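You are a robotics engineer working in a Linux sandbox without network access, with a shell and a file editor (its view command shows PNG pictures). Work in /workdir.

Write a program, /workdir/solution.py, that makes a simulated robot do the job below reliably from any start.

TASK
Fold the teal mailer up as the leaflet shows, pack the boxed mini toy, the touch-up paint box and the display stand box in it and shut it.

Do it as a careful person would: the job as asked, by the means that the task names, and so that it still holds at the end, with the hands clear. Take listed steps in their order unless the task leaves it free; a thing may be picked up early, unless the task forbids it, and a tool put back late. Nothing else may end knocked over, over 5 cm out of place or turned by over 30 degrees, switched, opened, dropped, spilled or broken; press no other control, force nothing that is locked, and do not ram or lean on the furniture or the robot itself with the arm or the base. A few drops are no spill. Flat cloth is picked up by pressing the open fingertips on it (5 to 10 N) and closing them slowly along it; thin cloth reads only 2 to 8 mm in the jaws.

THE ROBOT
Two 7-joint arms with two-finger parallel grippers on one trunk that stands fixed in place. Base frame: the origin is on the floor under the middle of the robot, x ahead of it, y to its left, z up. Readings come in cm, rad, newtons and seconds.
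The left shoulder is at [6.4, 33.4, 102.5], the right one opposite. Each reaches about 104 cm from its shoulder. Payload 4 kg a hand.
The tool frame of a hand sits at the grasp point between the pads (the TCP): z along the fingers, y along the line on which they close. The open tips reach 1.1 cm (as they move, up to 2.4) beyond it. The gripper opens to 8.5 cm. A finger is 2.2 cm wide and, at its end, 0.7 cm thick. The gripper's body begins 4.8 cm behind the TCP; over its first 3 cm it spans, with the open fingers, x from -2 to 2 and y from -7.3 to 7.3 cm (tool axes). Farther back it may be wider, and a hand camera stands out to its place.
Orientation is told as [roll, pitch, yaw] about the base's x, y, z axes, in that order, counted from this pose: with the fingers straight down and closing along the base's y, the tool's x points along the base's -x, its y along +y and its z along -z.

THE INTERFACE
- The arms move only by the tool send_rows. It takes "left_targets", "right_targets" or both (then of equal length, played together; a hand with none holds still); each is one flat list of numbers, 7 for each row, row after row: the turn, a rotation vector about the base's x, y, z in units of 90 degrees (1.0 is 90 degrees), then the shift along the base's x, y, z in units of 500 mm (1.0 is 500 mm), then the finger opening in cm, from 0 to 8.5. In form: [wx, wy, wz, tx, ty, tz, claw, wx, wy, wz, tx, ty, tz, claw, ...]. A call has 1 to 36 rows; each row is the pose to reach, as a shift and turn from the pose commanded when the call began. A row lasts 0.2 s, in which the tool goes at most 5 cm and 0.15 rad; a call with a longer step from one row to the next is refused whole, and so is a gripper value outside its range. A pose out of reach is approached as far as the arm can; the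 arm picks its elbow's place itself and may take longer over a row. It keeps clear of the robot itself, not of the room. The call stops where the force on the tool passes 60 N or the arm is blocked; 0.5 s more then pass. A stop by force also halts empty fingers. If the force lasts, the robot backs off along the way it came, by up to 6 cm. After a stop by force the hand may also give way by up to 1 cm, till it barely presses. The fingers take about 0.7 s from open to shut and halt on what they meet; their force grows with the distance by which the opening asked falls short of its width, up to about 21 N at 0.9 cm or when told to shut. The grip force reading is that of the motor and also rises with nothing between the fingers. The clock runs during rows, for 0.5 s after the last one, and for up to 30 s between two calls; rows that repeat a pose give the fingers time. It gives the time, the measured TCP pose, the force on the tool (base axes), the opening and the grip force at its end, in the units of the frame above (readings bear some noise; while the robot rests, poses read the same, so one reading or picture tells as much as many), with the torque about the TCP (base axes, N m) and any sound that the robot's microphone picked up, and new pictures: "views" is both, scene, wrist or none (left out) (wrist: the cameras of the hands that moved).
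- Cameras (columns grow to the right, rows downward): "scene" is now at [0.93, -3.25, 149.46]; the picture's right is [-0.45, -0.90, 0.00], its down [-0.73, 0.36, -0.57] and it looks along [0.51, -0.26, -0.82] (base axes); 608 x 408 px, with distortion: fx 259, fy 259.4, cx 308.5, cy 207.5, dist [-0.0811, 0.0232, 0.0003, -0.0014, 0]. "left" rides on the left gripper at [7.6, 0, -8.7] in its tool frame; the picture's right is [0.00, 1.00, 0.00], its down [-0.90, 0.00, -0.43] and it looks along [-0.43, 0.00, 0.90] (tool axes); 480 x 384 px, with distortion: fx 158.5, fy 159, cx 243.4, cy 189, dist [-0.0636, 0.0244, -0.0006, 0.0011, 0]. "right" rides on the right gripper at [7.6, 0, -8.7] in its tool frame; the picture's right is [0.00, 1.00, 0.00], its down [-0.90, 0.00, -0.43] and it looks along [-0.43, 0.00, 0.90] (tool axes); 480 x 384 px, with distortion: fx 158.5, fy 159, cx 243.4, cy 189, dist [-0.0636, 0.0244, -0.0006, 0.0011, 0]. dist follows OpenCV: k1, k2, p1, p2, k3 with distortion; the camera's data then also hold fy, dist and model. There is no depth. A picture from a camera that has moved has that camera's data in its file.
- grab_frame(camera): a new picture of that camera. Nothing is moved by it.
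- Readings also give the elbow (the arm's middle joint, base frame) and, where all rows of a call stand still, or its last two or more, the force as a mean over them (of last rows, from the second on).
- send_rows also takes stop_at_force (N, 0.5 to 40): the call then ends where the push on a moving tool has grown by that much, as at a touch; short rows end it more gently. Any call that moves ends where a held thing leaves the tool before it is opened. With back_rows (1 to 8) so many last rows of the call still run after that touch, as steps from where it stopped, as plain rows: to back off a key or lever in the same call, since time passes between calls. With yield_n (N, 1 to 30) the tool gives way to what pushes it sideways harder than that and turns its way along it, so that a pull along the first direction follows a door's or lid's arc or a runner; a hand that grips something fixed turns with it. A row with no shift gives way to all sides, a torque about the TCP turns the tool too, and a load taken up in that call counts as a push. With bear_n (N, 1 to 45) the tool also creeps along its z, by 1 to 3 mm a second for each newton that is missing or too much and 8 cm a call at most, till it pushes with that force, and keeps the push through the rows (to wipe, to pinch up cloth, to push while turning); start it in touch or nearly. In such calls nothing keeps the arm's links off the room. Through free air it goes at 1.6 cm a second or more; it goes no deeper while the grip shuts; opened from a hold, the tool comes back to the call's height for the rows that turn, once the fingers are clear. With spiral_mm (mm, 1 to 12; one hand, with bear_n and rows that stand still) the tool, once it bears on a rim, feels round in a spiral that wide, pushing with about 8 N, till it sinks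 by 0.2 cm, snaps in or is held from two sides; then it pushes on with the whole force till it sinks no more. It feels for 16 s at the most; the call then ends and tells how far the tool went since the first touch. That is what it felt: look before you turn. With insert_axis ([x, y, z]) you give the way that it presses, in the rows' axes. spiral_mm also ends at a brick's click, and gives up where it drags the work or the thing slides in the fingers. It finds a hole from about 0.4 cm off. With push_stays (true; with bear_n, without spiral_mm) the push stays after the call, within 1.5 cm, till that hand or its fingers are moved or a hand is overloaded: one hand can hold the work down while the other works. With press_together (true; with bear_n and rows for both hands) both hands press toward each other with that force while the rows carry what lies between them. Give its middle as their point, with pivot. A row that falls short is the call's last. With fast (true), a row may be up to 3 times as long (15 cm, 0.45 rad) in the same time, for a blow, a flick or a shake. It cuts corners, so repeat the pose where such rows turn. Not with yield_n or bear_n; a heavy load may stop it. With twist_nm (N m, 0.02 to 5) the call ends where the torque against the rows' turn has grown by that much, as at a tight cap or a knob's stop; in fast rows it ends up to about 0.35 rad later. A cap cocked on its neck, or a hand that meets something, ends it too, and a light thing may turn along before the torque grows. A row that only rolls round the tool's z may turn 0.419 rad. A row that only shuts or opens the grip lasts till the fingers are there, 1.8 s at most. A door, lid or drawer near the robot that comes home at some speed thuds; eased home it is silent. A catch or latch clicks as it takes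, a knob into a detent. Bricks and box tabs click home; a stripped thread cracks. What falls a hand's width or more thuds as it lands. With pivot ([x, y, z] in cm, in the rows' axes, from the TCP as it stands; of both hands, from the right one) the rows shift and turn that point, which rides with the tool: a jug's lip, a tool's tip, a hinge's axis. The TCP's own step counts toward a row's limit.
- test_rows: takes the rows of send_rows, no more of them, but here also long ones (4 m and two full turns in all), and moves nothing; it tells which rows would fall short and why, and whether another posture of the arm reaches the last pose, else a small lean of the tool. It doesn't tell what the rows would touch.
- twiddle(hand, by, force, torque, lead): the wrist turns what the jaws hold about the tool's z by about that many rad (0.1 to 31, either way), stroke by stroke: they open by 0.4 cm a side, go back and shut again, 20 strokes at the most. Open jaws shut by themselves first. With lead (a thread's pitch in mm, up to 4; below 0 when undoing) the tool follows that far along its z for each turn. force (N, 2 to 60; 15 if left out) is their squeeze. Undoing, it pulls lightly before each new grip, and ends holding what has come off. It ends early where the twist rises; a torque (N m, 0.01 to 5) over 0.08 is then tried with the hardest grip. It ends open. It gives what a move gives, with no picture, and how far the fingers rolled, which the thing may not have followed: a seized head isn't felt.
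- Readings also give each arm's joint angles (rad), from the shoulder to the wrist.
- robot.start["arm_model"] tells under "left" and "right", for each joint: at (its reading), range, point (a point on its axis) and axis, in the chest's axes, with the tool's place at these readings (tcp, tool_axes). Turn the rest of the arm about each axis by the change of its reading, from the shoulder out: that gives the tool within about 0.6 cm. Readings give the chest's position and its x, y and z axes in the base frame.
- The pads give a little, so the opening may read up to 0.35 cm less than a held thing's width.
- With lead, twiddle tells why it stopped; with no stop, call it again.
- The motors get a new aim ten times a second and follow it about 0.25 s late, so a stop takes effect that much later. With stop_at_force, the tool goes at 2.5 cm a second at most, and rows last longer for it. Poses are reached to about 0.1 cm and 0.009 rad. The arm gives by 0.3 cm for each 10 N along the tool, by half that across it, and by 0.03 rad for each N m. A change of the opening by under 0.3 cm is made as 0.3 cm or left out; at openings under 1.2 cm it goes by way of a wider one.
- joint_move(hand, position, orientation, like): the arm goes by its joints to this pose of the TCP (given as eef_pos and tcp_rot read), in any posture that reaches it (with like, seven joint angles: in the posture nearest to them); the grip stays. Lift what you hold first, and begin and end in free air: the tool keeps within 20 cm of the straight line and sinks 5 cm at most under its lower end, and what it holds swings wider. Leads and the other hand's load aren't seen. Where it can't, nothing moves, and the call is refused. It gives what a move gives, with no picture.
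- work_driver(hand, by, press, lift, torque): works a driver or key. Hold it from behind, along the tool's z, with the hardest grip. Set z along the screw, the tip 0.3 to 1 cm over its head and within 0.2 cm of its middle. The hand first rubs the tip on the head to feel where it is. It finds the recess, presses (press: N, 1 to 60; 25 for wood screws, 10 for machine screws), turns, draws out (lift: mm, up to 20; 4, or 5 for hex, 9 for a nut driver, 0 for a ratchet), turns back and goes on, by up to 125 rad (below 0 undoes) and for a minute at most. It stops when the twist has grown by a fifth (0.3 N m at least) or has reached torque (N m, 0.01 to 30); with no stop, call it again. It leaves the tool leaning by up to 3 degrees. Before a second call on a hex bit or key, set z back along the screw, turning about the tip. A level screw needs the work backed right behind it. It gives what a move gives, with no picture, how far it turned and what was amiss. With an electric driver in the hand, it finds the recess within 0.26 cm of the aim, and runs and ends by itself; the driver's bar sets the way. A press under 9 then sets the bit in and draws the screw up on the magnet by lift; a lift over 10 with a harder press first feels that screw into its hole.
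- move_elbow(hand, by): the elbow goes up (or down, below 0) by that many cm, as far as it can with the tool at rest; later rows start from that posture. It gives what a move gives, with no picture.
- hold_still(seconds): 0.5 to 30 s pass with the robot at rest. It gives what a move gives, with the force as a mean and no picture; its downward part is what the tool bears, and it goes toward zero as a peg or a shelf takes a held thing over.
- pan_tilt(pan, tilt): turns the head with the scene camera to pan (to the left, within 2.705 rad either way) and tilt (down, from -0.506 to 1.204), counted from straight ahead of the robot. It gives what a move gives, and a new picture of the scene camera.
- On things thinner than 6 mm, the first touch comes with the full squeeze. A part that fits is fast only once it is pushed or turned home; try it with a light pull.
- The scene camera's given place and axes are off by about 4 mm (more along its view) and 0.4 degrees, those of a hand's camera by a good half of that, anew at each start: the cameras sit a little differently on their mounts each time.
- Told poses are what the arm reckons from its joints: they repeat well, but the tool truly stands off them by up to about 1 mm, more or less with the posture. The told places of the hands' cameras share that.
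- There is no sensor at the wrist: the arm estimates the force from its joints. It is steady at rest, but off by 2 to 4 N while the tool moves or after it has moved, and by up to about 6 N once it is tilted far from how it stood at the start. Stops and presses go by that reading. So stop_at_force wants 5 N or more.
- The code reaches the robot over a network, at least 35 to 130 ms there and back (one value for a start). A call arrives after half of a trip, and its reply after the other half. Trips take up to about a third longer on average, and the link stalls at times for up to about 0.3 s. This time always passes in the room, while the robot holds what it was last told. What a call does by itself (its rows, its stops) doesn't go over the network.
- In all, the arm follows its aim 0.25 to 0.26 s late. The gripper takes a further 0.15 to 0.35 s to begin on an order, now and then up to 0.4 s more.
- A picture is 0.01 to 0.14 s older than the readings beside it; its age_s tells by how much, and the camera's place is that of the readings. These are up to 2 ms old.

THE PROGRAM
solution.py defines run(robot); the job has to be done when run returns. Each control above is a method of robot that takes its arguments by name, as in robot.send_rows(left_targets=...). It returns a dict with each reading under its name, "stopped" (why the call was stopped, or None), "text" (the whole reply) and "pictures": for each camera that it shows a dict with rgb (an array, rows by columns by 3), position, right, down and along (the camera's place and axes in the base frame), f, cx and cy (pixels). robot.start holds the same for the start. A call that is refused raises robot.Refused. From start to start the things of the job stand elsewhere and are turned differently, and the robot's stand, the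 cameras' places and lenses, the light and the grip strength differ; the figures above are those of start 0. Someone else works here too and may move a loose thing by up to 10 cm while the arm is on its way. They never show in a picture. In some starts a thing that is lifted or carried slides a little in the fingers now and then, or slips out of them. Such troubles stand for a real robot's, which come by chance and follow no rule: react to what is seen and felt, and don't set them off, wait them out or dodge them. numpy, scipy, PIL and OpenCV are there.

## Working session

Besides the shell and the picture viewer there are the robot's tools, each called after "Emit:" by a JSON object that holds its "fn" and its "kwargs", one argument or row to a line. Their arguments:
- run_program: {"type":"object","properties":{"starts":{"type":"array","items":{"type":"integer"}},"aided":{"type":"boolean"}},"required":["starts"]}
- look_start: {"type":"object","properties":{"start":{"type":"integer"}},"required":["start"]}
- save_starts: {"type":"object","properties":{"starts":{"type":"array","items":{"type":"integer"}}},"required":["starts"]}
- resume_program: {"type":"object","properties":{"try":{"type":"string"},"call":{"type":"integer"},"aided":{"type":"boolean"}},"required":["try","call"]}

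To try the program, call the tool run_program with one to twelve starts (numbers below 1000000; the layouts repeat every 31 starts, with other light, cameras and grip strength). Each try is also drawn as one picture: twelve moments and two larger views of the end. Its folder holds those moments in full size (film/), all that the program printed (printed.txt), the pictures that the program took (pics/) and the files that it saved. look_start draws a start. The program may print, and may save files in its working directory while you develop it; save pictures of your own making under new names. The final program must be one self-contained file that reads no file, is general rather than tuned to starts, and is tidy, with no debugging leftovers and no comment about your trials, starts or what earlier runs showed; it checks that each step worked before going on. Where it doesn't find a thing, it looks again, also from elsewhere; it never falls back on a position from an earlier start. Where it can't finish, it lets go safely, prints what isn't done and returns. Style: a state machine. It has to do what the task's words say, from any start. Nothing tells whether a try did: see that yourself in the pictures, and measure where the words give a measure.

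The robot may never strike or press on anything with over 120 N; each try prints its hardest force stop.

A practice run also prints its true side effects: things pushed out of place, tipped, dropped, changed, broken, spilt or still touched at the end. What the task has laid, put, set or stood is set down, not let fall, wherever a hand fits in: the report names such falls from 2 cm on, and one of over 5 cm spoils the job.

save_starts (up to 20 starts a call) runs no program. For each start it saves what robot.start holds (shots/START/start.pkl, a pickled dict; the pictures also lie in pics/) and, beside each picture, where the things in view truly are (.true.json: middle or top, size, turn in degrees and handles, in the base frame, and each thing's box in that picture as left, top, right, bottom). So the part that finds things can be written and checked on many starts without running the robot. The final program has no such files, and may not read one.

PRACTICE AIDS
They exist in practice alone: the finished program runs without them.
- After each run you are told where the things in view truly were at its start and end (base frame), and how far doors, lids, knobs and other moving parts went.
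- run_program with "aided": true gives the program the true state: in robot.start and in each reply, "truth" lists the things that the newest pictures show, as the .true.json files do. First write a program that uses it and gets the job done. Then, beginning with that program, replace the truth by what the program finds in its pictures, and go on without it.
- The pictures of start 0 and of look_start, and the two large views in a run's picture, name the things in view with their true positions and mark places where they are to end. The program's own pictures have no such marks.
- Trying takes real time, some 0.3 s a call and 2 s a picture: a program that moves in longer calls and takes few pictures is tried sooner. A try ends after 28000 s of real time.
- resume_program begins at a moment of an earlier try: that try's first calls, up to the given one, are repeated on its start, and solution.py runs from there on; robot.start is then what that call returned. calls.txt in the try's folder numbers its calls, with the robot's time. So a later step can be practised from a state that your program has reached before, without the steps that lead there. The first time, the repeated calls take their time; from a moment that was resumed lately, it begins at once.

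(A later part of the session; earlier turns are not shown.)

```bash
cd /workdir && ls && grep -n TESTS_COUNT -r . --include=*.py | head; wc -l src/*.py; cat build.sh; cat dev_tail.py
```

```text
armdata.py
build.sh
ck.py
clr.py
des.py
dev.py
dev_tail.py
ed.py
exp.py
final.py
geo.py
jt.py
lay.py
lg.py
lib0.py
lib1.py
mall.sh
mk.sh
mock.py
mock2.py
mockjob.py
mv.py
ops.py
ops_v1.py
pc.py
pics
pn.py
res.py
runs
rv.py
sh.py
shots
smoke.py
solution.py
src
start0
t.py
t1.py
t2.py
t3.py
t4.py
t5.py
t6.py
t6b.py
t7.py
t8.py
t9.py
tmp
v.png
vt.py
vt2.py
vt3.py
vt4.py
vt5.py
x1.py
x2.py
x3.py
x_grip.py
./dev_tail.py:37:                s.n += TESTS_COUNT
./tmp/e1.py:146:                s.n += TESTS_COUNT
   331 src/a_geom.py
   390 src/b_vision.py
   284 src/c_moves.py
   218 src/d_plan.py
   201 src/e_hands.py
   686 src/f_job.py
  2110 total
cat src/[a-f]_*.py > final.py
cat final.py dev_tail.py > solution.py


# ================================================================ DEVELOPMENT ONLY
import base64, pickle, time, traceback
RESUME = None
STOP_AT = None
#HOOK
LOG = open('log.txt', 'w')
def log(*a):
    print(*a, file=LOG, flush=True)
def f1(v, n=1):
    return '[' + ' '.join(f'{x:.{n}f}' for x in np.ravel(v)) + ']'
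TRUE = {'front': 'front wall', 'back': 'back wall', 'lid': 'lid', 'flap': 'lid flap'}
for _s in SIDES:
    for _a, _b in (('front ear', 'front ear'), ('back ear', 'back ear'), ('outer', 'outer wall'), ('top', 'wall top'), ('inner', 'inner wall'), ('wing', 'lid wing')):
        TRUE[_a, _s] = HAND[_s] + ' ' + _b
def short(k):
    return k if isinstance(k, str) else ''.join(w[0] for w in k[0].split()) + 'RL'[k[1] < 0]
JOINTS = []
class Spy:
    def __init__(s, robot, n):
        s._r, s.start, s.Refused, s.n, s.truth, s.job, s.t = robot, robot.start, robot.Refused, n, {}, None, 0
        s.see(robot.start)
    def see(s, r):
        s.t = r.get('time_s', s.t)
        for t in r.get('truth') or []:
            s.truth[t['name']] = dict(t, n=s.n)
    def __getattr__(s, name):
        f = getattr(s._r, name)
        def call(**k):
            who = '>'.join(x.name for x in traceback.extract_stack()[:-1] if x.name not in ('run', '<module>', 'wrapped', 'go', 'move') and x.filename == traceback.extract_stack()[-1].filename)
            try:
                r = f(**k)
            except s.Refused as e:
                log('   REFUSED', who, e); raise
            if name == 'test_rows':
                s.n += TESTS_COUNT
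                if 'fall short' in r['text']: log('?? ', s.n, who, r['text'][:170])
                return r
            s.n += 1; s.see(r)
            if name != 'grab_frame':
                o = f'  {s.n} {who}'
                for h in HAND.values():
                    if h + '_targets' in k or name != 'send_rows':
                        R = tool_axes(r[h + '_tcp_rot']); w = r[h + '_gripper_width']; p = vec(r[h + '_eef_pos']) + R[:, 2] * tip_length(w)
                        fr = s.job.frame if s.job and s.job.frame else Frame(0, 0, 0)
                        o += f" {h[0]}{len(k.get(h + '_targets', [])) // 7} p{f1(fr.from_base(p))} F{f1(vec(r[h + '_contact_force']) @ fr.R, 0)} w{w:.2f}"
                        q = vec(r[h + '_joint angles'])
                        JOINTS.append((s.n, h, q))
                        if s.job and s.job.table and s.job.table.gap(vec(r[h + '_elbow'])) < 12: o += ' ELBOW%.0f' % s.job.table.gap(vec(r[h + '_elbow']))
                        if (np.abs(q) > (2.9, 2.1, 2.9, 2.45, 2.9, 1.95, 2.9)).any(): o += ' Q' + f1(q)
                log(o, *([r['stopped']] if r['stopped'] else []), *[l for l in r['text'].splitlines() if l.startswith('heard')])
            return r
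        return call
def report(job, spy):
    if not job.frame: return ''
    o = f'M({job.frame.x:.1f} {job.frame.y:.1f} {job.frame.yaw:.0f})'
    m = spy.truth.get('teal mailer')
    if m and m['n'] > spy.n - 6:
        o += f" err{f1((vec(job.frame.x, job.frame.y, 0) - (*m['centre'][:2], 0)) @ job.frame.R[:, :2])} {wrap(job.frame.yaw - m['yaw']):.1f}" + (f" tilt{m['tilt']}" if m['tilt'] else '')
    for k, name in TRUE.items():
        t = spy.truth.get('teal mailer ' + name) or (spy.truth.get('teal mailer tuck flap') if k == 'flap' else None)
        est = job.angles.get(k, 0); tr = t['now'] if t and t['n'] > spy.n - 6 else None
        if k in job.loose or (tr is not None and abs(tr - est) > 9):
            o += f' {short(k)}={est:.0f}' + (f'/{tr:.0f}' if tr is not None else '')
    for k, it in job.items.items():
        t = spy.truth.get(k)
        if t and t['n'] > spy.n - 6 and job.state in ('survey', 'clear the way', 'pack'):
            o += f" {k.split()[-2]}{f1(it.frame.origin[:2] - t['centre'][:2])}{wrap(2 * (it.frame.yaw - t['yaw'])) / 2:.0f}"
    for k in job.packed:
        t = spy.truth.get(k)
        if t and m and job.state in ('pack', 'lid place'):
            o += f" {k.split()[-2]}@{f1(Frame(*m['centre'][:2], m['yaw']).from_base(t['centre']))}{wrap(2 * (t['yaw'] - m['yaw'])) / 2:.0f}"
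    return o
def freeze(x):
    if isinstance(x, Frame): return ('#F', x.x, x.y, x.yaw)
    if isinstance(x, Table): return ('#T', freeze(x.__dict__))
    if isinstance(x, Pose): return ('#P', [freeze(v) for v in x])
    if isinstance(x, Found): return ('#I', [freeze(v) for v in x])
    if isinstance(x, Counter): return ('#C', dict(x))
    if isinstance(x, dict): return {k: freeze(v) for k, v in x.items()}
    if isinstance(x, list): return [freeze(v) for v in x]
    if isinstance(x, tuple): return tuple(freeze(v) for v in x)
    return x
def thaw(x):
    if isinstance(x, tuple) and x and isinstance(x[0], str) and x[0].startswith('#'):
        if x[0] == '#F': return Frame(*x[1:])
        if x[0] == '#C': return Counter(x[1])
        if x[0] == '#T':
            t = Table.__new__(Table); t.__dict__ = thaw(x[1]); return t
        return {'#P': Pose, '#I': Found}[x[0]](*thaw(x[1]))
    if isinstance(x, dict): return {k: thaw(v) for k, v in x.items()}
    if isinstance(x, list): return [thaw(v) for v in x]
    if isinstance(x, tuple): return tuple(thaw(v) for v in x)
    return x
def tr(job, spy, tag='', keys=(), s=None):
    n = spy.n; get = lambda k: spy.truth.get('teal mailer ' + TRUE[k]) or spy.truth.get('teal mailer tuck flap' * (k == 'flap')) or {'n': -1}
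    for c in CAMERAS:
        spy.grab_frame(camera=c)
        if all(get(k)['n'] > n for k in keys): break
    g = lambda k: get(k)['now'] if get(k)['n'] > n else np.nan
    m = spy.truth['teal mailer']; fr = Frame(*m['centre'][:2], m['yaw'])
    o = f'{tag:8s} {spy.n} d{f1(job.frame.from_base(fr.origin)[:2])}{wrap(fr.yaw - job.frame.yaw):.1f} ' + ' '.join(f'{short(k)}={g(k):.1f}' for k in keys)
    if m['tilt']: o += f" tilt{m['tilt']}"
    if s:
        a = np.cumsum([g((k, s)) for k in SHUT_SIDE]); tip = vec(9.3, .125) + sum(l * vec(cos(x), sin(x)) for l, x in zip((6.35, .65, 6.22), a))
        h = job.hands; o += f" tip{f1(tip, 2)} F{f1(h.force(s) @ job.frame.R, 0)} w{h.read(s, 'gripper_width'):.2f} clicks{h.clicks}"
    print(o); log(o)
class Halt(BaseException): pass
def run(robot):
    memory = pickle.loads(base64.b64decode(RESUME)) if RESUME else None
    spy = Spy(robot, memory['n'] if memory else 0)
    if memory: spy.start = memory['start']
    job = spy.job = Job(spy); first = {k: v for k, v in spy.start.items() if k not in ('pictures', 'truth')}; saved = {}; t0 = time.time()
    if memory:
        job.__dict__.update(thaw(memory['job'])); job.tries[job.state] -= 1
        job.hands.sent, job.hands.readings, job.hands.clicks = thaw(memory['sent']), memory['readings'], memory['clicks']
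        job.planner = Planner(job.hands.arms, job.table)
    if 'experiment' in globals():
        spy.n = AT_CALL; job.hands.readings = dict(robot.start)
        job.hands.sent = {s: job.hands.measured(s, (lambda w: 0 if w < 1.1 else min(w, 8.5))(job.hands.read(s, 'gripper_width'))) for s in SIDES}
        try: experiment(job, spy)
        except Exception: print(traceback.format_exc()[-700:])
        if not globals().get('GO_ON'): return
    if memory and job.state == 'ears': job.look()
    trail = []
    def wrapper(name, f):
        def wrapped():
            saved[spy.n] = saved.get(spy.n) or dict(n=spy.n, start=first, sent=freeze(job.hands.sent), clicks=job.hands.clicks,
                readings={k: v for k, v in job.hands.readings.items() if k not in ('pictures', 'truth')},
                job=freeze({k: v for k, v in job.__dict__.items() if k not in ('robot', 'hands', 'states', 'planner', 'seen')}))
            pickle.dump(saved, open('ckpt.pkl', 'wb'))
            if name == STOP_AT: raise Halt
            n = spy.n
            try:
                return f()
            except Exception as e:
                log('!!', name, spy.n, repr(e)); raise
            finally:
                if spy.n > n:
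                    log(f'== {name} {n}-{spy.n} t{spy.t:.0f}', report(job, spy)); trail.append(f'{name[:6]}{n}')
        return wrapped
    job.states = {k: wrapper(k, f) for k, f in job.states.items()}
    try:
        job.run()
    except Halt:
        pass
    except Exception:
        print(traceback.format_exc()[-700:]); log(traceback.format_exc())
    pickle.dump(JOINTS, open('joints.pkl', 'wb'))
    log('real %.0f s' % (time.time() - t0))
```

```bash
cd /workdir && cat src/e_hands.py
```

```text
# ---------------------------------------------------------------- driving the arms

class Hands:
    """Moves the two hands through poses in the base frame and keeps their readings."""

    def __init__(self, robot):
        self.robot, self.readings, self.clicks = robot, dict(robot.start), 0
        self.arms = {s: Arm(robot.start, HAND[s]) for s in SIDES}
        self.sent = {s: self.measured(s, min(8.5, self.read(s, 'gripper_width'))) for s in SIDES}

    def read(self, side, name):
        return self.readings[HAND[side] + '_' + name]

    def measured(self, side, width):
        R = tool_axes(self.read(side, 'tcp_rot'))
        return Pose(vec(self.read(side, 'eef_pos')) + R[:, 2] * tip_length(width), R, width)

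    def take_in(self, reply):
        self.readings.update(reply)
        self.clicks += sum(line.count('click') for line in reply['text'].splitlines() if line.startswith('heard'))

    def wait(self, seconds):
        self.take_in(self.robot.hold_still(seconds=seconds))

    def rows(self, paths, step):
        """The paths cut into rows, with the hands passing their n-th poses together."""
        rows = {s: [self.sent[s]] for s in paths}
        for goals in zip(*paths.values()):
            legs = [(rows[s][-1], goal, rotvec(goal.R @ rows[s][-1].R.T)) for s, goal in zip(paths, goals)]
            count = 1 + int(max(max(length(b.p - a.p) / step, length(spin) / min(0.12, 0.04 + step / 20),
                                    abs(b.w - a.w) / 2) for a, b, spin in legs))
            for s, (a, b, spin) in zip(paths, legs):
                rows[s] += [Pose(a.p + share * (b.p - a.p), Rotation.from_rotvec(share * spin).as_matrix() @ a.R,
                                 a.w + share * (b.w - a.w)) for share in np.arange(1, count + 1) / count]
        return {s: poses[1:] for s, poses in rows.items()}

    def row(self, side, pose):
        start = self.sent[side]
        shift = pose.p - pose.R[:, 2] * tip_length(pose.w) - start.p + start.R[:, 2] * tip_length(start.w)
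        return np.r_[rotvec(pose.R @ start.R.T) / (np.pi / 2), shift / 50, np.clip(pose.w, 0, 8.5)]

    def move(self, paths, step=3.5, touch=None):
        """Plays {side: poses}. With 'touch' it ends at that force and tells so. A stop for what has left
        the fingers is passed over, as the callers check their grips, and a hand that was pressing presses
        again; any other stop is trouble."""
        rows = self.rows(paths, step)
        options, lead = {'stop_at_force': touch} if touch else {}, next(iter(rows))
        while rows[lead]:
            batch = {s: poses[:36] for s, poses in rows.items()}
            targets = {HAND[s] + '_targets': np.concatenate([self.row(s, pose) for pose in poses]).tolist()
                       for s, poses in batch.items()}
            self.take_in(self.robot.send_rows(**targets, **options))
            stopped = self.readings['stopped'] or ''
            row = re.search(r'row (\d+)', stopped)
            done = int(row.group(1)) if row else len(batch[lead])
            self.sent.update({s: poses[:done][-1] for s, poses in batch.items()})
            resting = {s: [self.sent[s]] * 2 for s in SIDES if s not in rows and HAND[s] + ' hand' in stopped}
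            if stopped:
                self.resync(SIDES if 'limit' in stopped else [*rows, *resting])
            if 'left the' in stopped:
                if resting:
                    self.move(resting, 0.6)
                return self.move({s: poses[done:] or poses[-1:] for s, poses in rows.items()}, step, touch)
            if stopped and touch and length(self.force(lead)) < 40:
                return True
            if stopped or any(self.lag(s) > 0.7 + length(self.force(s)) / 11 for s in rows):
                self.resync(rows)
                raise Trouble(stopped or 'a hand fell short of its goal')
            rows = {s: poses[done:] for s, poses in rows.items()}
        return False

    def follow(self, side, route, table):
        """Goes along a route through free air. An elbow may swing out toward the wall on the way, so near
        the wall the legs are short, and the elbow is raised between them."""
        rows = self.rows({side: route}, 3.5)[side]
        while rows:
            count = int(np.clip((table.gap(vec(self.read(side, 'elbow'))) - 10) / 2, 4, 36))
            self.move({side: rows[:count]})
            rows = rows[count:]
            if table.gap(vec(self.read(side, 'elbow'))) < 17:
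                with suppress(self.robot.Refused):
                    self.take_in(self.robot.move_elbow(hand=HAND[side], by=10))

    def can_follow(self, side, poses):
        """Whether the robot expects an arm to get through these poses from the posture that it has."""
        rows = self.rows({side: poses}, 2)[side]
        rows = [self.row(side, pose) for pose in rows[::-1 - len(rows) // 36][::-1]]
        return 'fall short' not in self.robot.test_rows(**{HAND[side] + '_targets': np.concatenate(rows).tolist()})['text']

    def force(self, side):
        return vec(self.read(side, 'contact_force'))

    def lag(self, side):
        sent, now = self.sent[side], self.measured(side, self.sent[side].w)
        return length(sent.p - now.p) + 3 * length(rotvec(sent.R @ now.R.T))

    def resync(self, sides):
        for s in sides:
            self.sent[s] = self.measured(s, self.sent[s].w)

    def grip(self, side, width):
        """Sets the opening with the fingertips in place, and returns the opening reached."""
        self.move({side: [self.sent[side]._replace(w=width)] * 5})
        return self.read(side, 'gripper_width')

    def clasp(self, side, width):
        """Shuts the fingers on a light carton by small steps, till the motor just feels it, and tells whether
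        that was at this width. The jaws take no step under 0.3 cm, so they back off before each finer one."""
        coarse = np.arange(0.25, self.sent[side].w - width - 0.3, 0.32)[::-1]
        for spare in (*coarse, *np.arange(-0.1, -0.5, -0.07)):
            if spare < -0.15:
                self.grip(side, width + spare + 0.45)
            self.grip(side, width + spare)
            if self.read(side, 'gripper_force') > 1.5:
                return spare < 0
        return False

    def solids(self):
        """Boxes, by their corners, around both hands and arms."""
        boxes = []
        for s in SIDES:
            hand = self.measured(s, self.read(s, 'gripper_width'))
            boxes += [box_corners(low - 0.6, high + 0.6) @ hand.R.T + hand.p for low, high in zip(*hand_boxes(hand.w))]
            boxes += [box_corners(p - 5.5, p + 5.5) for p in self.arms[s].links(self.read(s, 'joint angles'))]
        return boxes

    def routes(self, side, goal, detours):
        """Ways up, across and down to a goal, the lowest and straightest first."""
        start = self.sent[side]
        (heading, lean), (end_heading, end_lean) = unaim(start.R), unaim(goal.R)
        spin = wrap(end_heading - heading)
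        spin = min((spin, spin - np.copysign(360, spin)), key=lambda way: self.strain(side, goal, way) + abs(way) / 400)
        least = max(min(start.p[2], goal.p[2]), TABLE_Z + 3.5)
        heights = [least] + [TABLE_Z + z for z in (9, 14, 20, 27, 33) if TABLE_Z + z > least + 1]
        for height, via, haste in product(heights, [[]] + [[point] for point in detours], (1, 0.4, 2.5)):
            corners = vec([(*start.p[:2], max(start.p[2], height))] + [(*point[:2], height) for point in via]
                          + [(*goal.p[:2], max(goal.p[2], height))])
            gone = np.r_[0, np.cumsum(length(np.diff(corners, axis=0)) + 0.01)]
            route = []
            for share in np.linspace(0, 1, 2 + int(max(gone[-1] / 4, abs(spin) / 18, length(end_lean - lean) / 12))):
                turned = share if haste == 1 else np.interp(share, (0, 1 / (1 + haste), 1), (0, haste / (1 + haste), 1))
                tilt = lean + turned * (end_lean - lean)
                point = vec([np.interp(share * gone[-1], gone, column) for column in corners.T])
                route.append(Pose(point, aim(heading + turned * spin, bearing(tilt), length(tilt)),
                                  goal.w if share > 0.5 else start.w))
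            yield route + [goal]

    def strain(self, side, goal, spin):
        """How far the wrist's joints would pass their limits, if the camera swung by this much on the way."""
        start, arm, joints, worst = self.sent[side], self.arms[side], self.read(side, 'joint angles'), 0
        (heading, lean), end_lean = unaim(start.R), unaim(goal.R)[1]
        for share in np.linspace(0, 1, 3 + int(abs(spin) / 40))[1:]:
            tilt = lean + share * (end_lean - lean)
            R = aim(heading + share * spin, bearing(tilt), length(tilt))
            joints = arm.inverse(Pose(start.p + share * (goal.p - start.p), R, goal.w), joints)[0]
            worst = max(0, abs(joints[6]) - 2.7, abs(joints[4]) - 2.7)
        return 3 * worst

    def other_arm_gap(self, side, pose):
        other, links = self.sent[-side], self.arms[-side].links(self.read(-side, 'joint angles'))
        return min(hand_gap(pose, hand_points(other).reshape(-1, 3)), hand_gap(pose, links) - 5.5)

    def plan(self, side, goal, scenery, table, detours=(), loaded=False):
        """The first route that keeps 2 cm from the scenery, the leaflet and the other arm, or else the one
        that comes nearest to that. A loaded hand keeps low and over the table, in case its load slips."""
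        links = self.arms[-side].links(self.read(-side, 'joint angles'))
        scenery = np.vstack([scenery, hand_points(self.sent[-side]).reshape(-1, 3)])

        def gap(pose):
            gaps = [hand_gap(pose, scenery), hand_gap(pose, links) - 5.5, table.gap(hand_points(pose)).min(),
                    self.arms[side].forearm_gap(pose, scenery)]
            return min(gaps + ([load_gap(pose, scenery), table.inside(pose.p) - 2] if loaded else []))

        ends, best = [(pose, gap(pose)) for pose in (self.sent[side], goal)], (np.inf, None)
        for route in self.routes(side, goal, detours):
            shortfall = loaded * 0.15 * max(0, route[1].p[2] - max(end.p[2] for end, _ in ends))
            for pose in self.rows({side: route}, 3)[side]:
                wanted = min([2] + [clear + 0.25 * length(pose.p - end.p) - 0.3 for end, clear in ends])
                shortfall = max(shortfall, wanted - gap(pose), -1 - self.arms[side].margin(wrist_of(pose)))
                if shortfall > best[0] - 0.1:
                    break
            else:
                best = shortfall, route
                if not shortfall:
                    break
        return best[1]

    def twisted(self, side):
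        """Whether an arm's shoulder or wrist has swung over to the side where its joints soon run out."""
        joints = vec(self.read(side, 'joint angles'))
        return joints[1] < 0 or np.abs(joints).max() > 2.75 or (joints[5] < -0.2 and abs(joints[4]) > 1.6)

    def unwind(self, side, pose, posture=EASY_POSTURE):
        """Takes a hand to a pose in free air by its joints, into about this posture."""
        place = {'position': (pose.p - pose.R[:, 2] * tip_length(self.sent[side].w)).tolist(),
                 'orientation': Rotation.from_matrix(pose.R @ READING_AXES).as_euler('xyz').tolist()}
        with suppress(self.robot.Refused):
            self.take_in(self.robot.joint_move(hand=HAND[side], like=posture.tolist(), **place))
            self.resync([side])
```

```bash
cd /workdir && sed -i 's/TESTS_COUNT/1/' dev_tail.py && cat src/f_job.py | sed -n 1,380p
```

```text
# ---------------------------------------------------------------- the job

CREASE_RANGE = {'back': (0, 100), 'front': (0, 100), 'lid': (-20, 95), 'flap': (0, 120)}
SHUT_SIDE = ('outer', 'top', 'inner')
WALLS_UP = {'front': 90, 'back': 89, **{(part, s): 90 for s in SIDES for part in ('front ear', 'back ear') + SHUT_SIDE}}
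BACK_BENDS = (171, 166, 172, 176)
CARRY_HEIGHT = 3.2
PACKING_SIDE = {'display stand box': 1, 'touch-up paint box': -1, 'boxed mini toy': 0}


class Job:
    """A state machine. Each state first checks what was last seen: where its aim is met it names the
    next state, and otherwise it acts, looks again and stays."""

    TRIES = {'clear the way': 11, 'overhang': 6, 'ears': 8, 'side walls': 6, 'pack': 14, 'wings': 6, 'shut': 7}

    def __init__(self, robot):
        self.robot, self.hands = robot, Hands(robot)
        self.states = {'survey': self.survey, 'clear the way': self.clear_the_way, 'overhang': self.overhang,
                       'back crease': self.back_crease, 'front wall': self.front_wall,
                       'work place': self.work_place, 'back wall': self.back_wall, 'ears': self.ears,
                       'side walls': self.side_walls, 'pack': self.pack, 'lid place': self.lid_place,
                       'wings': self.wings, 'flap': self.flap, 'shut': self.shut, 'press home': self.press_home}
        self.state, self.tries = 'survey', Counter()
        self.frame = self.table = self.planner = self.carried = None
        self.mounts, self.seen = {}, []
        self.angles, self.loose = {'lid': 0}, []
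        self.items, self.packed, self.locked = {}, [], []

    def run(self):
        while self.state != 'done':
            self.tries[self.state] += 1
            if self.tries[self.state] > self.TRIES.get(self.state, 4) + 1:
                names = list(self.states)
                print('Not done:', ', '.join(names[names.index(self.state):]))
                return
            try:
                self.state = self.states[self.state]() or self.state
            except (Trouble, self.robot.Refused) as trouble:
                print(f'{self.state}: {trouble}')
                self.recover()
        print('The mailer is folded, packed and shut.')

    def recover(self):
        for step in (self.put_down, self.let_go, self.look) if self.planner else ():
            try:
                step()
            except (Trouble, self.robot.Refused) as trouble:
                print(f'recovering: {trouble}')

    # ---- looking

    def view(self, camera='scene'):
        picture = self.robot.grab_frame(camera=camera)['pictures'][camera]
        return View(picture, self.hands.solids(), camera, self.mounts.get(camera, np.zeros(6)))

    def views(self):
        return [self.view(camera) for camera in CAMERAS]

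    def card(self, frame=None, angles=None):
        return np.vstack([cover(o) for o in mailer_outlines(frame or self.frame, self.angles if angles is None else angles)])

    def item_points(self, but=None):
        tops = [item.frame.to_base(cover(item_corners(item.size)[[1, 3, 7, 5]]) - (0, 0, drop))
                for name, item in self.items.items() if name != but for drop in (0, 1)]
        return np.vstack(tops + [np.zeros((0, 3))])

    def scenery(self, but=None):
        return np.vstack([self.card(), self.item_points(but)])

    def stand_by(self, sides=SIDES):
        for s in sorted(sides, key=lambda s: self.hands.sent[s].p[2]):
            goal = self.planner.look_pose(s, self.frame, self.card())
            if length(goal.p - self.hands.sent[s].p) > 2.5 or self.hands.sent[s].w:
                self.travel(s, goal)

    def look(self):
        """Brings both hands aside, and finds the mailer and the angles of its loose creases."""
        for _ in range(3):
            if self.angles.get('rocked'):
                self.settle()
            self.stand_by()
            views = self.seen = self.views()
            if not self.measure(views):
                last, shifts = self.frame, product(*[(0, -4, 4, -8, 8, -12, 12)] * 2, (0, -15, 15, -30, 30))
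                self.frame = search_mailer(views[0], [last.moved(*shift) for shift in shifts], self.angles, self.table.leaflet)
                if not self.measure(views):
                    self.frame = last
            elif not self.angles.get('rocked'):
                return views
        raise Trouble('the mailer does not look as it should')

    def settle(self):
        """Presses the base of a blank that has rocked back onto its lid down again."""
        pin = max((pin_base(s) for s in SIDES), key=lambda pin: min(
            3, self.planner.room(poses_of(pin), self.frame.origin, self.frame.yaw)[0]) - self.hands.sent[pin.side].p[2] / 50)
        self.get_ready(pin.side, [raised(pin.pose, 5)])
        self.go(pin.side, [pin.pose], 0.6)
        self.angles['rocked'] = 0
        self.lift(pin.side, 6)

    def measure(self, views):
        """Fits the mailer's place and its loose creases to the views; tells whether they agree with it."""
        matches = mailer_matches(views, self.frame, self.angles, self.table.leaflet, 9, 2)
        frame, angles = self.frame, dict(self.angles)

        def score(change):
            return sum(m.score(mailer_outlines(frame, {**angles, **change})) for m in matches)
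        for _ in range(2):
            if 10 < angles.get('back', 0) < 55:
                angles['rocked'] = max((0, 1), key=lambda rocked: score({'rocked': rocked}))
            for crease in self.loose:
                low, high = CREASE_RANGE.get(crease, (-10, 100))
                expected = self.angles.get(crease, 0)
                angles[crease] = max([expected] + list(range(low, high + 1, 10)),
                                     key=lambda a: score({crease: a}) - min(30, abs(a - expected)))
            frame, angles = fit_mailer(matches, frame, angles, self.loose)
        agrees = matches[0].agreement(mailer_outlines(frame, angles))[0] > 0.75
        if agrees:
            self.frame, self.angles = frame, angles
        return agrees

    def check_unmoved(self):
        matches = mailer_matches([self.view()], self.frame, self.angles, self.table.leaflet, 6, 2)
        frame = fit_mailer(matches, self.frame, self.angles)[0]
        fits = [matches[0].agreement(mailer_outlines(f, self.angles))[0] for f in (self.frame, frame)]
        if fits[0] < 0.66 or (frame.apart(self.frame) > 1.5 and fits[1] > fits[0] + 0.03):
            raise Trouble('the mailer has moved')

    def on_the_table(self, point):
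        return self.table.inside(point) > -25 and self.table.gap(point) > 0 and not (self.locked and self.in_the_box(point))

    def in_the_box(self, points):
        return box_distance(self.frame.from_base(points)[..., :2], (-8.6, -6), (8.6, 6)) < 0

    def is_packed(self, name, views):
        """An item that was set in counts unless it shows only outside; one that was lost, if it shows only inside."""
        if name in self.items:
            return False
        patches = [shrink(view.item_colour(name) & enclosed(view.teal()), 1) for view in views]
        inside = any(self.in_the_box(view.lift(patch, 2)).sum() > 12 for view, patch in zip(views, patches))
        outside = any(find_item(view, name, self.on_the_table) for view in views)
        return (inside or not outside) if name in self.packed else (inside and not outside)

    def find_items(self, views, needed=ITEMS):
        """Finds the items on the table; for those that are needed it looks from other places too."""
        sure = set(self.packed) | {name for name, item in self.items.items() if item.close_up}
        for swing in (0, 35, -35):
            for s in SIDES if swing else ():
                pose, spin = self.planner.look_pose(s, self.frame, self.card()), rz(swing * s)
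                pose = Pose(self.frame.origin + spin @ (pose.p - self.frame.origin) + (0, 0, 8), spin @ pose.R, 0)
                if self.planner.hand_room(s, pose) > 0:
                    self.travel(s, pose)
            for name, view in product(ITEMS, self.views() if swing else views):
                found = name not in sure and find_item(view, name, self.on_the_table)
                if found and (found.in_sight > 0.85 or name not in self.items):
                    self.items[name] = found
                    sure |= {name} if found.in_sight > 0.85 else set()
            if sure >= set(needed):
                return
        if any(name not in self.items for name in needed):
            raise Trouble('not in sight: ' + ', '.join(name for name in needed if name not in self.items))

    # ---- moving, in the mailer's frame

    def go(self, side, poses, step=1.3, frame=None, touch=None):
        return self.hands.move({side: [(frame or self.frame).place(pose) for pose in poses]}, step, touch)

    def travel(self, side, goal, but=None, untwist=True):
        """Takes a hand through free air to a goal; the other hand makes way first, if it is idle."""
        if untwist and self.idle(side) and self.hands.twisted(side) and length(goal.p - self.hands.sent[side].p) > 12:
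            self.make_way(side, [self.hands.sent[-side]])
        detours = self.frame.to_base([(25 * side, -4, 0), (18 * side, -16, 0), (25 * side, 14, 0)])
        task = side, goal, self.scenery(but), self.table, detours, self.loaded(side)
        route = self.hands.plan(*task)
        if self.idle(-side) and min(self.hands.other_arm_gap(side, pose) for pose in route) < 5:
            self.make_way(-side, route)
            route = self.hands.plan(*task)
        self.hands.follow(side, route, self.table)

    def loaded(self, side):
        return bool(self.carried) and self.carried.side == side

    def idle(self, side):
        return self.hands.sent[side].p[2] > TABLE_Z + 12.5 and not self.loaded(side)

    def make_way(self, side, poses):
        """Takes a hand back, away from these poses of the other one, and untwists its arm there."""
        points = np.vstack([hand_points(pose).reshape(-1, 3)[::7] for pose in poses] + [self.card()])
        goal = self.planner.aside(side, points)
        if length(goal.p - self.hands.sent[side].p) > 1:
            try:
                self.hands.follow(side, self.hands.plan(side, goal, self.scenery(), self.table), self.table)
            except Trouble:
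                if not self.idle(side):
                    raise
                self.hands.unwind(side, goal)
        if self.hands.twisted(side):
            self.hands.unwind(side, goal)

    def approach(self, side, pose, then=()):
        """Goes to a pose by the mailer, and makes sure on the way that the mailer is still there."""
        self.travel(side, self.frame.place(raised(pose, max(3, 10 - pose.p[2]))))
        self.check_unmoved()
        self.get_ready(side, [pose, *then])

    def get_ready(self, side, path):
        """Goes to the start of a path. An arm that could not follow it from there takes another posture, high up."""
        arm, path = self.hands.arms[side], [self.frame.place(pose) for pose in path]
        self.travel(side, path[0])
        if path[1:] and not self.hands.can_follow(side, path[1:]):
            high = raised(path[0], TABLE_Z + 35 - path[0].p[2])
            home = (arm.shoulder - wrist_of(high)) * (1, 1, 0)
            high = high._replace(p=high.p + home / length(home) * max(0, length(arm.shoulder - wrist_of(high)) - 66))
            self.travel(side, high)
            way = self.hands.rows({side: path}, 5)[side]
            self.hands.unwind(side, high, arm.best_posture([high] + way, self.table))
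            self.travel(side, path[0], untwist=False)

    def lift(self, side, height):
        pose = self.hands.sent[side]
        self.hands.move({side: [raised(pose, max(0, TABLE_Z + height - pose.p[2]))]})

    def let_go(self):
        """Opens the hands that are at work and draws them back along their fingers, then up."""
        for s in sorted(SIDES, key=lambda s: self.hands.force(s)[2]):
            if not self.idle(s):
                self.hands.grip(s, min(8.5, max(self.hands.sent[s].w, self.hands.read(s, 'gripper_width') + 2.5)))
                pose = self.hands.sent[s]
                self.hands.move({s: [pose._replace(p=pose.p - 6 * pose.R[:, 2])]}, 1.5)
                self.lift(s, 13)

    def pin(self, pin):
        self.approach(pin.side, raised(pin.pose, 0.8))
        self.press(pin, self.frame)

    def press(self, pin, frame):
        """An arm that presses down slips away from its shoulder, so it aims back toward it."""
        home = (frame.from_base(self.hands.arms[pin.side].shoulder) - pin.pose.p) * (1, 1, 0)
        aimed = pin.pose.p + 0.2 * pin.depth * home / length(home) + (0, 0, 2 * HALF_CARD - pin.depth)
        self.go(pin.side, [pin.pose._replace(p=aimed)], 0.6, frame)
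        if self.hands.force(pin.side)[2] < 8 * pin.depth - 3:
            raise Trouble('the finger bears on nothing')

    def drag(self, side, start, end):
        """Takes pressing fingertips along from one place of a frame to another, and a little farther, as they slip."""
        pose, beyond = self.hands.sent[side], start.toward(end, 1.3 + 0.8 / start.apart(end))
        self.hands.move({side: [frame.place(start.local(pose)) for frame in way_between(start, beyond)]}, 0.8)
        self.lift(side, pose.p[2] - TABLE_Z + 4)

    def stroke(self, stroke, expected, step=1.3):
        self.get_ready(stroke.side, stroke.out + stroke.back)
        self.go(stroke.side, stroke.out[1:], step)
        self.hands.wait(stroke.seconds)
        self.go(stroke.side, stroke.back, 2)
        self.angles.update(expected)

    def around_front_wall(self, side, lean):
        """Open fingers on either side of the front wall, as it leans."""
        return on_front_wall(side, 4.5, -6.25 - 5 * cos(self.angles['front']), lean)

    def hold_front_wall(self, side, lean=36, then=()):
        around, grip = self.around_front_wall(side, lean), on_front_wall(side, lean=lean)
        self.approach(side, raised(around, 4.5), [grip, *then])
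        self.go(side, [around, grip._replace(p=(around.p + grip.p) / 2, w=1.5), grip], 2)
        if not 0.15 < self.hands.grip(side, 0) < 0.8:
            raise Trouble('the front wall is not in the fingers')

    def release_front_wall(self, side, lean=36):
        around = self.around_front_wall(side, lean)
        self.go(side, [around] * 4 + [raised(around, 6)], 2)

    def carry_mailer(self, place):
        """Slides the mailer to a place by its front wall."""
        way = way_between(self.frame, place)
        side, lean = max(product(SIDES, (0, 18, 36)), key=lambda how: min(
            [self.planner.hand_room(how[0], frame.place(on_front_wall(how[0], lean=how[1]))) for frame in way] + [6]) - how[1] / 50)
        grip = on_front_wall(side, lean=lean)
        self.make_way(-side, [frame.place(grip) for frame in way])
        path = [self.frame.local(frame.place(raised(grip, 0.2))) for frame in way]
        self.hold_front_wall(side, lean, path)
        self.go(side, path + [raised(path[-1], -0.2)], 1.0)
        self.frame = place
        self.release_front_wall(side, lean)
        self.look()

    # ---- handling the items

    def close_look(self, name, side):
        """An item that lies under a hand, as that hand's camera or else the head sees it."""
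        expected = self.items.pop(name).frame
        for camera in (HAND[side], 'scene'):
            view = self.view(camera)
            found = find_item(view, name, lambda point: length(point - expected.origin) < 16)
            if found and found.in_sight > 0.6:
                found = found if camera == 'scene' else fit_top(view, found)
                frame = Frame(found.frame.x, found.frame.y, expected.yaw + wrap(2 * (found.frame.yaw - expected.yaw)) / 2)
                self.items[name] = found._replace(frame=frame, close_up=True)
                return self.items[name]
        raise Trouble(f'the {name} is gone')

    def pick(self, name, grasp):
        """Takes an item up, after a last look at it from close by."""
        item, side = self.items[name], grasp.side
        hover = drawn_back(grasp.pose)
        self.travel(side, item.frame.place(hover), but=name)
        seen = self.close_look(name, side)
        in_reach = self.planner.hand_room(side, seen.frame.place(grasp.pose)) > -0.3
        if seen.frame.apart(item.frame, 3) > 2.5 or seen.size != item.size or not in_reach:
            raise Trouble(f'the {name} is not where it seemed to be')
        self.items[name] = seen._replace(close_up=False)
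        if self.go(side, [hover, grasp.pose], 1, seen.frame, touch=8):
            raise Trouble(f'the fingers met something by the {name}')
        if not self.hands.clasp(side, grasp.width):
            raise Trouble(f'the {name} is not in the fingers')
        self.carried = grasp
        del self.items[name]
        self.hands.move({side: [raised(self.hands.sent[side], CARRY_HEIGHT)]}, 1)

    def check_load(self):
        if self.hands.read(self.carried.side, 'gripper_force') < 0.4:
            raise Trouble('the item has slipped in the fingers')

    def carry(self, goal):
        self.check_load()
        self.travel(self.carried.side, goal._replace(w=self.hands.sent[self.carried.side].w))
        self.check_load()

    def put_down(self, floor=0.0, spare=2.0):
        """Lowers what is carried, straight down, till it stands, and lets go of it."""
        if self.carried:
            (side, held, width), pose = self.carried, self.hands.sent[self.carried.side]
            self.carried = None
            for above, step in ((0.4, 0.6), (-0.1, 0.12)):
                if self.hands.move({side: [raised(pose, TABLE_Z + floor + held.p[2] + above - pose.p[2])]}, step, touch=7):
                    break
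            self.hands.grip(side, min(8.5, width + spare))
            self.hands.move({side: [raised(self.hands.sent[side], 3)]}, 1)

    def shift_item(self, name, keep_out, mailer):
        return self.park(name, keep_out, mailer) or self.fetch(name)

    def park(self, name, keep_out, mailer):
        """Sets an item down where it is out of the way and can be packed from."""
        item, others = self.items[name], [item for other, item in self.items.items() if other != name]
        later = np.vstack([self.card(mailer, WALLS_UP), self.item_points(name)])
        grasp, place = self.planner.parking(item, others, keep_out, self.scenery(name), later)
        if not grasp:
            return False
        self.pick(name, grasp)
        self.carry(place.place(raised(grasp.pose, CARRY_HEIGHT)))
        self.put_down()
        self.items[name] = item._replace(frame=place, close_up=False)
        return True

    def fetch(self, name):
        """Draws an item that lies too far off to be grasped nearer, with the fingertips on its top."""
        item = self.items[name]
        fetching = self.planner.fetching(item, self.scenery(name))
        if not fetching:
            return False
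        pin, place = fetching
        self.travel(pin.side, item.frame.place(drawn_back(pin.pose._replace(w=7))), but=name)
        seen = self.close_look(name, pin.side)
        if seen.frame.apart(item.frame, 0) > 2:
            raise Trouble(f'the {name} is not where it seemed to be')
        del self.items[name]
        start = Frame(seen.frame.x, seen.frame.y, item.frame.yaw)
        self.go(pin.side, [drawn_back(pin.pose), raised(pin.pose, 0.8)], frame=start)
        self.press(pin, start)
        self.drag(pin.side, start, place)
        return True

    # ---- the states

    def survey(self):
        """Finds the blank, the table and the items, and tunes the cameras on the blank."""
        self.mounts = {}
```

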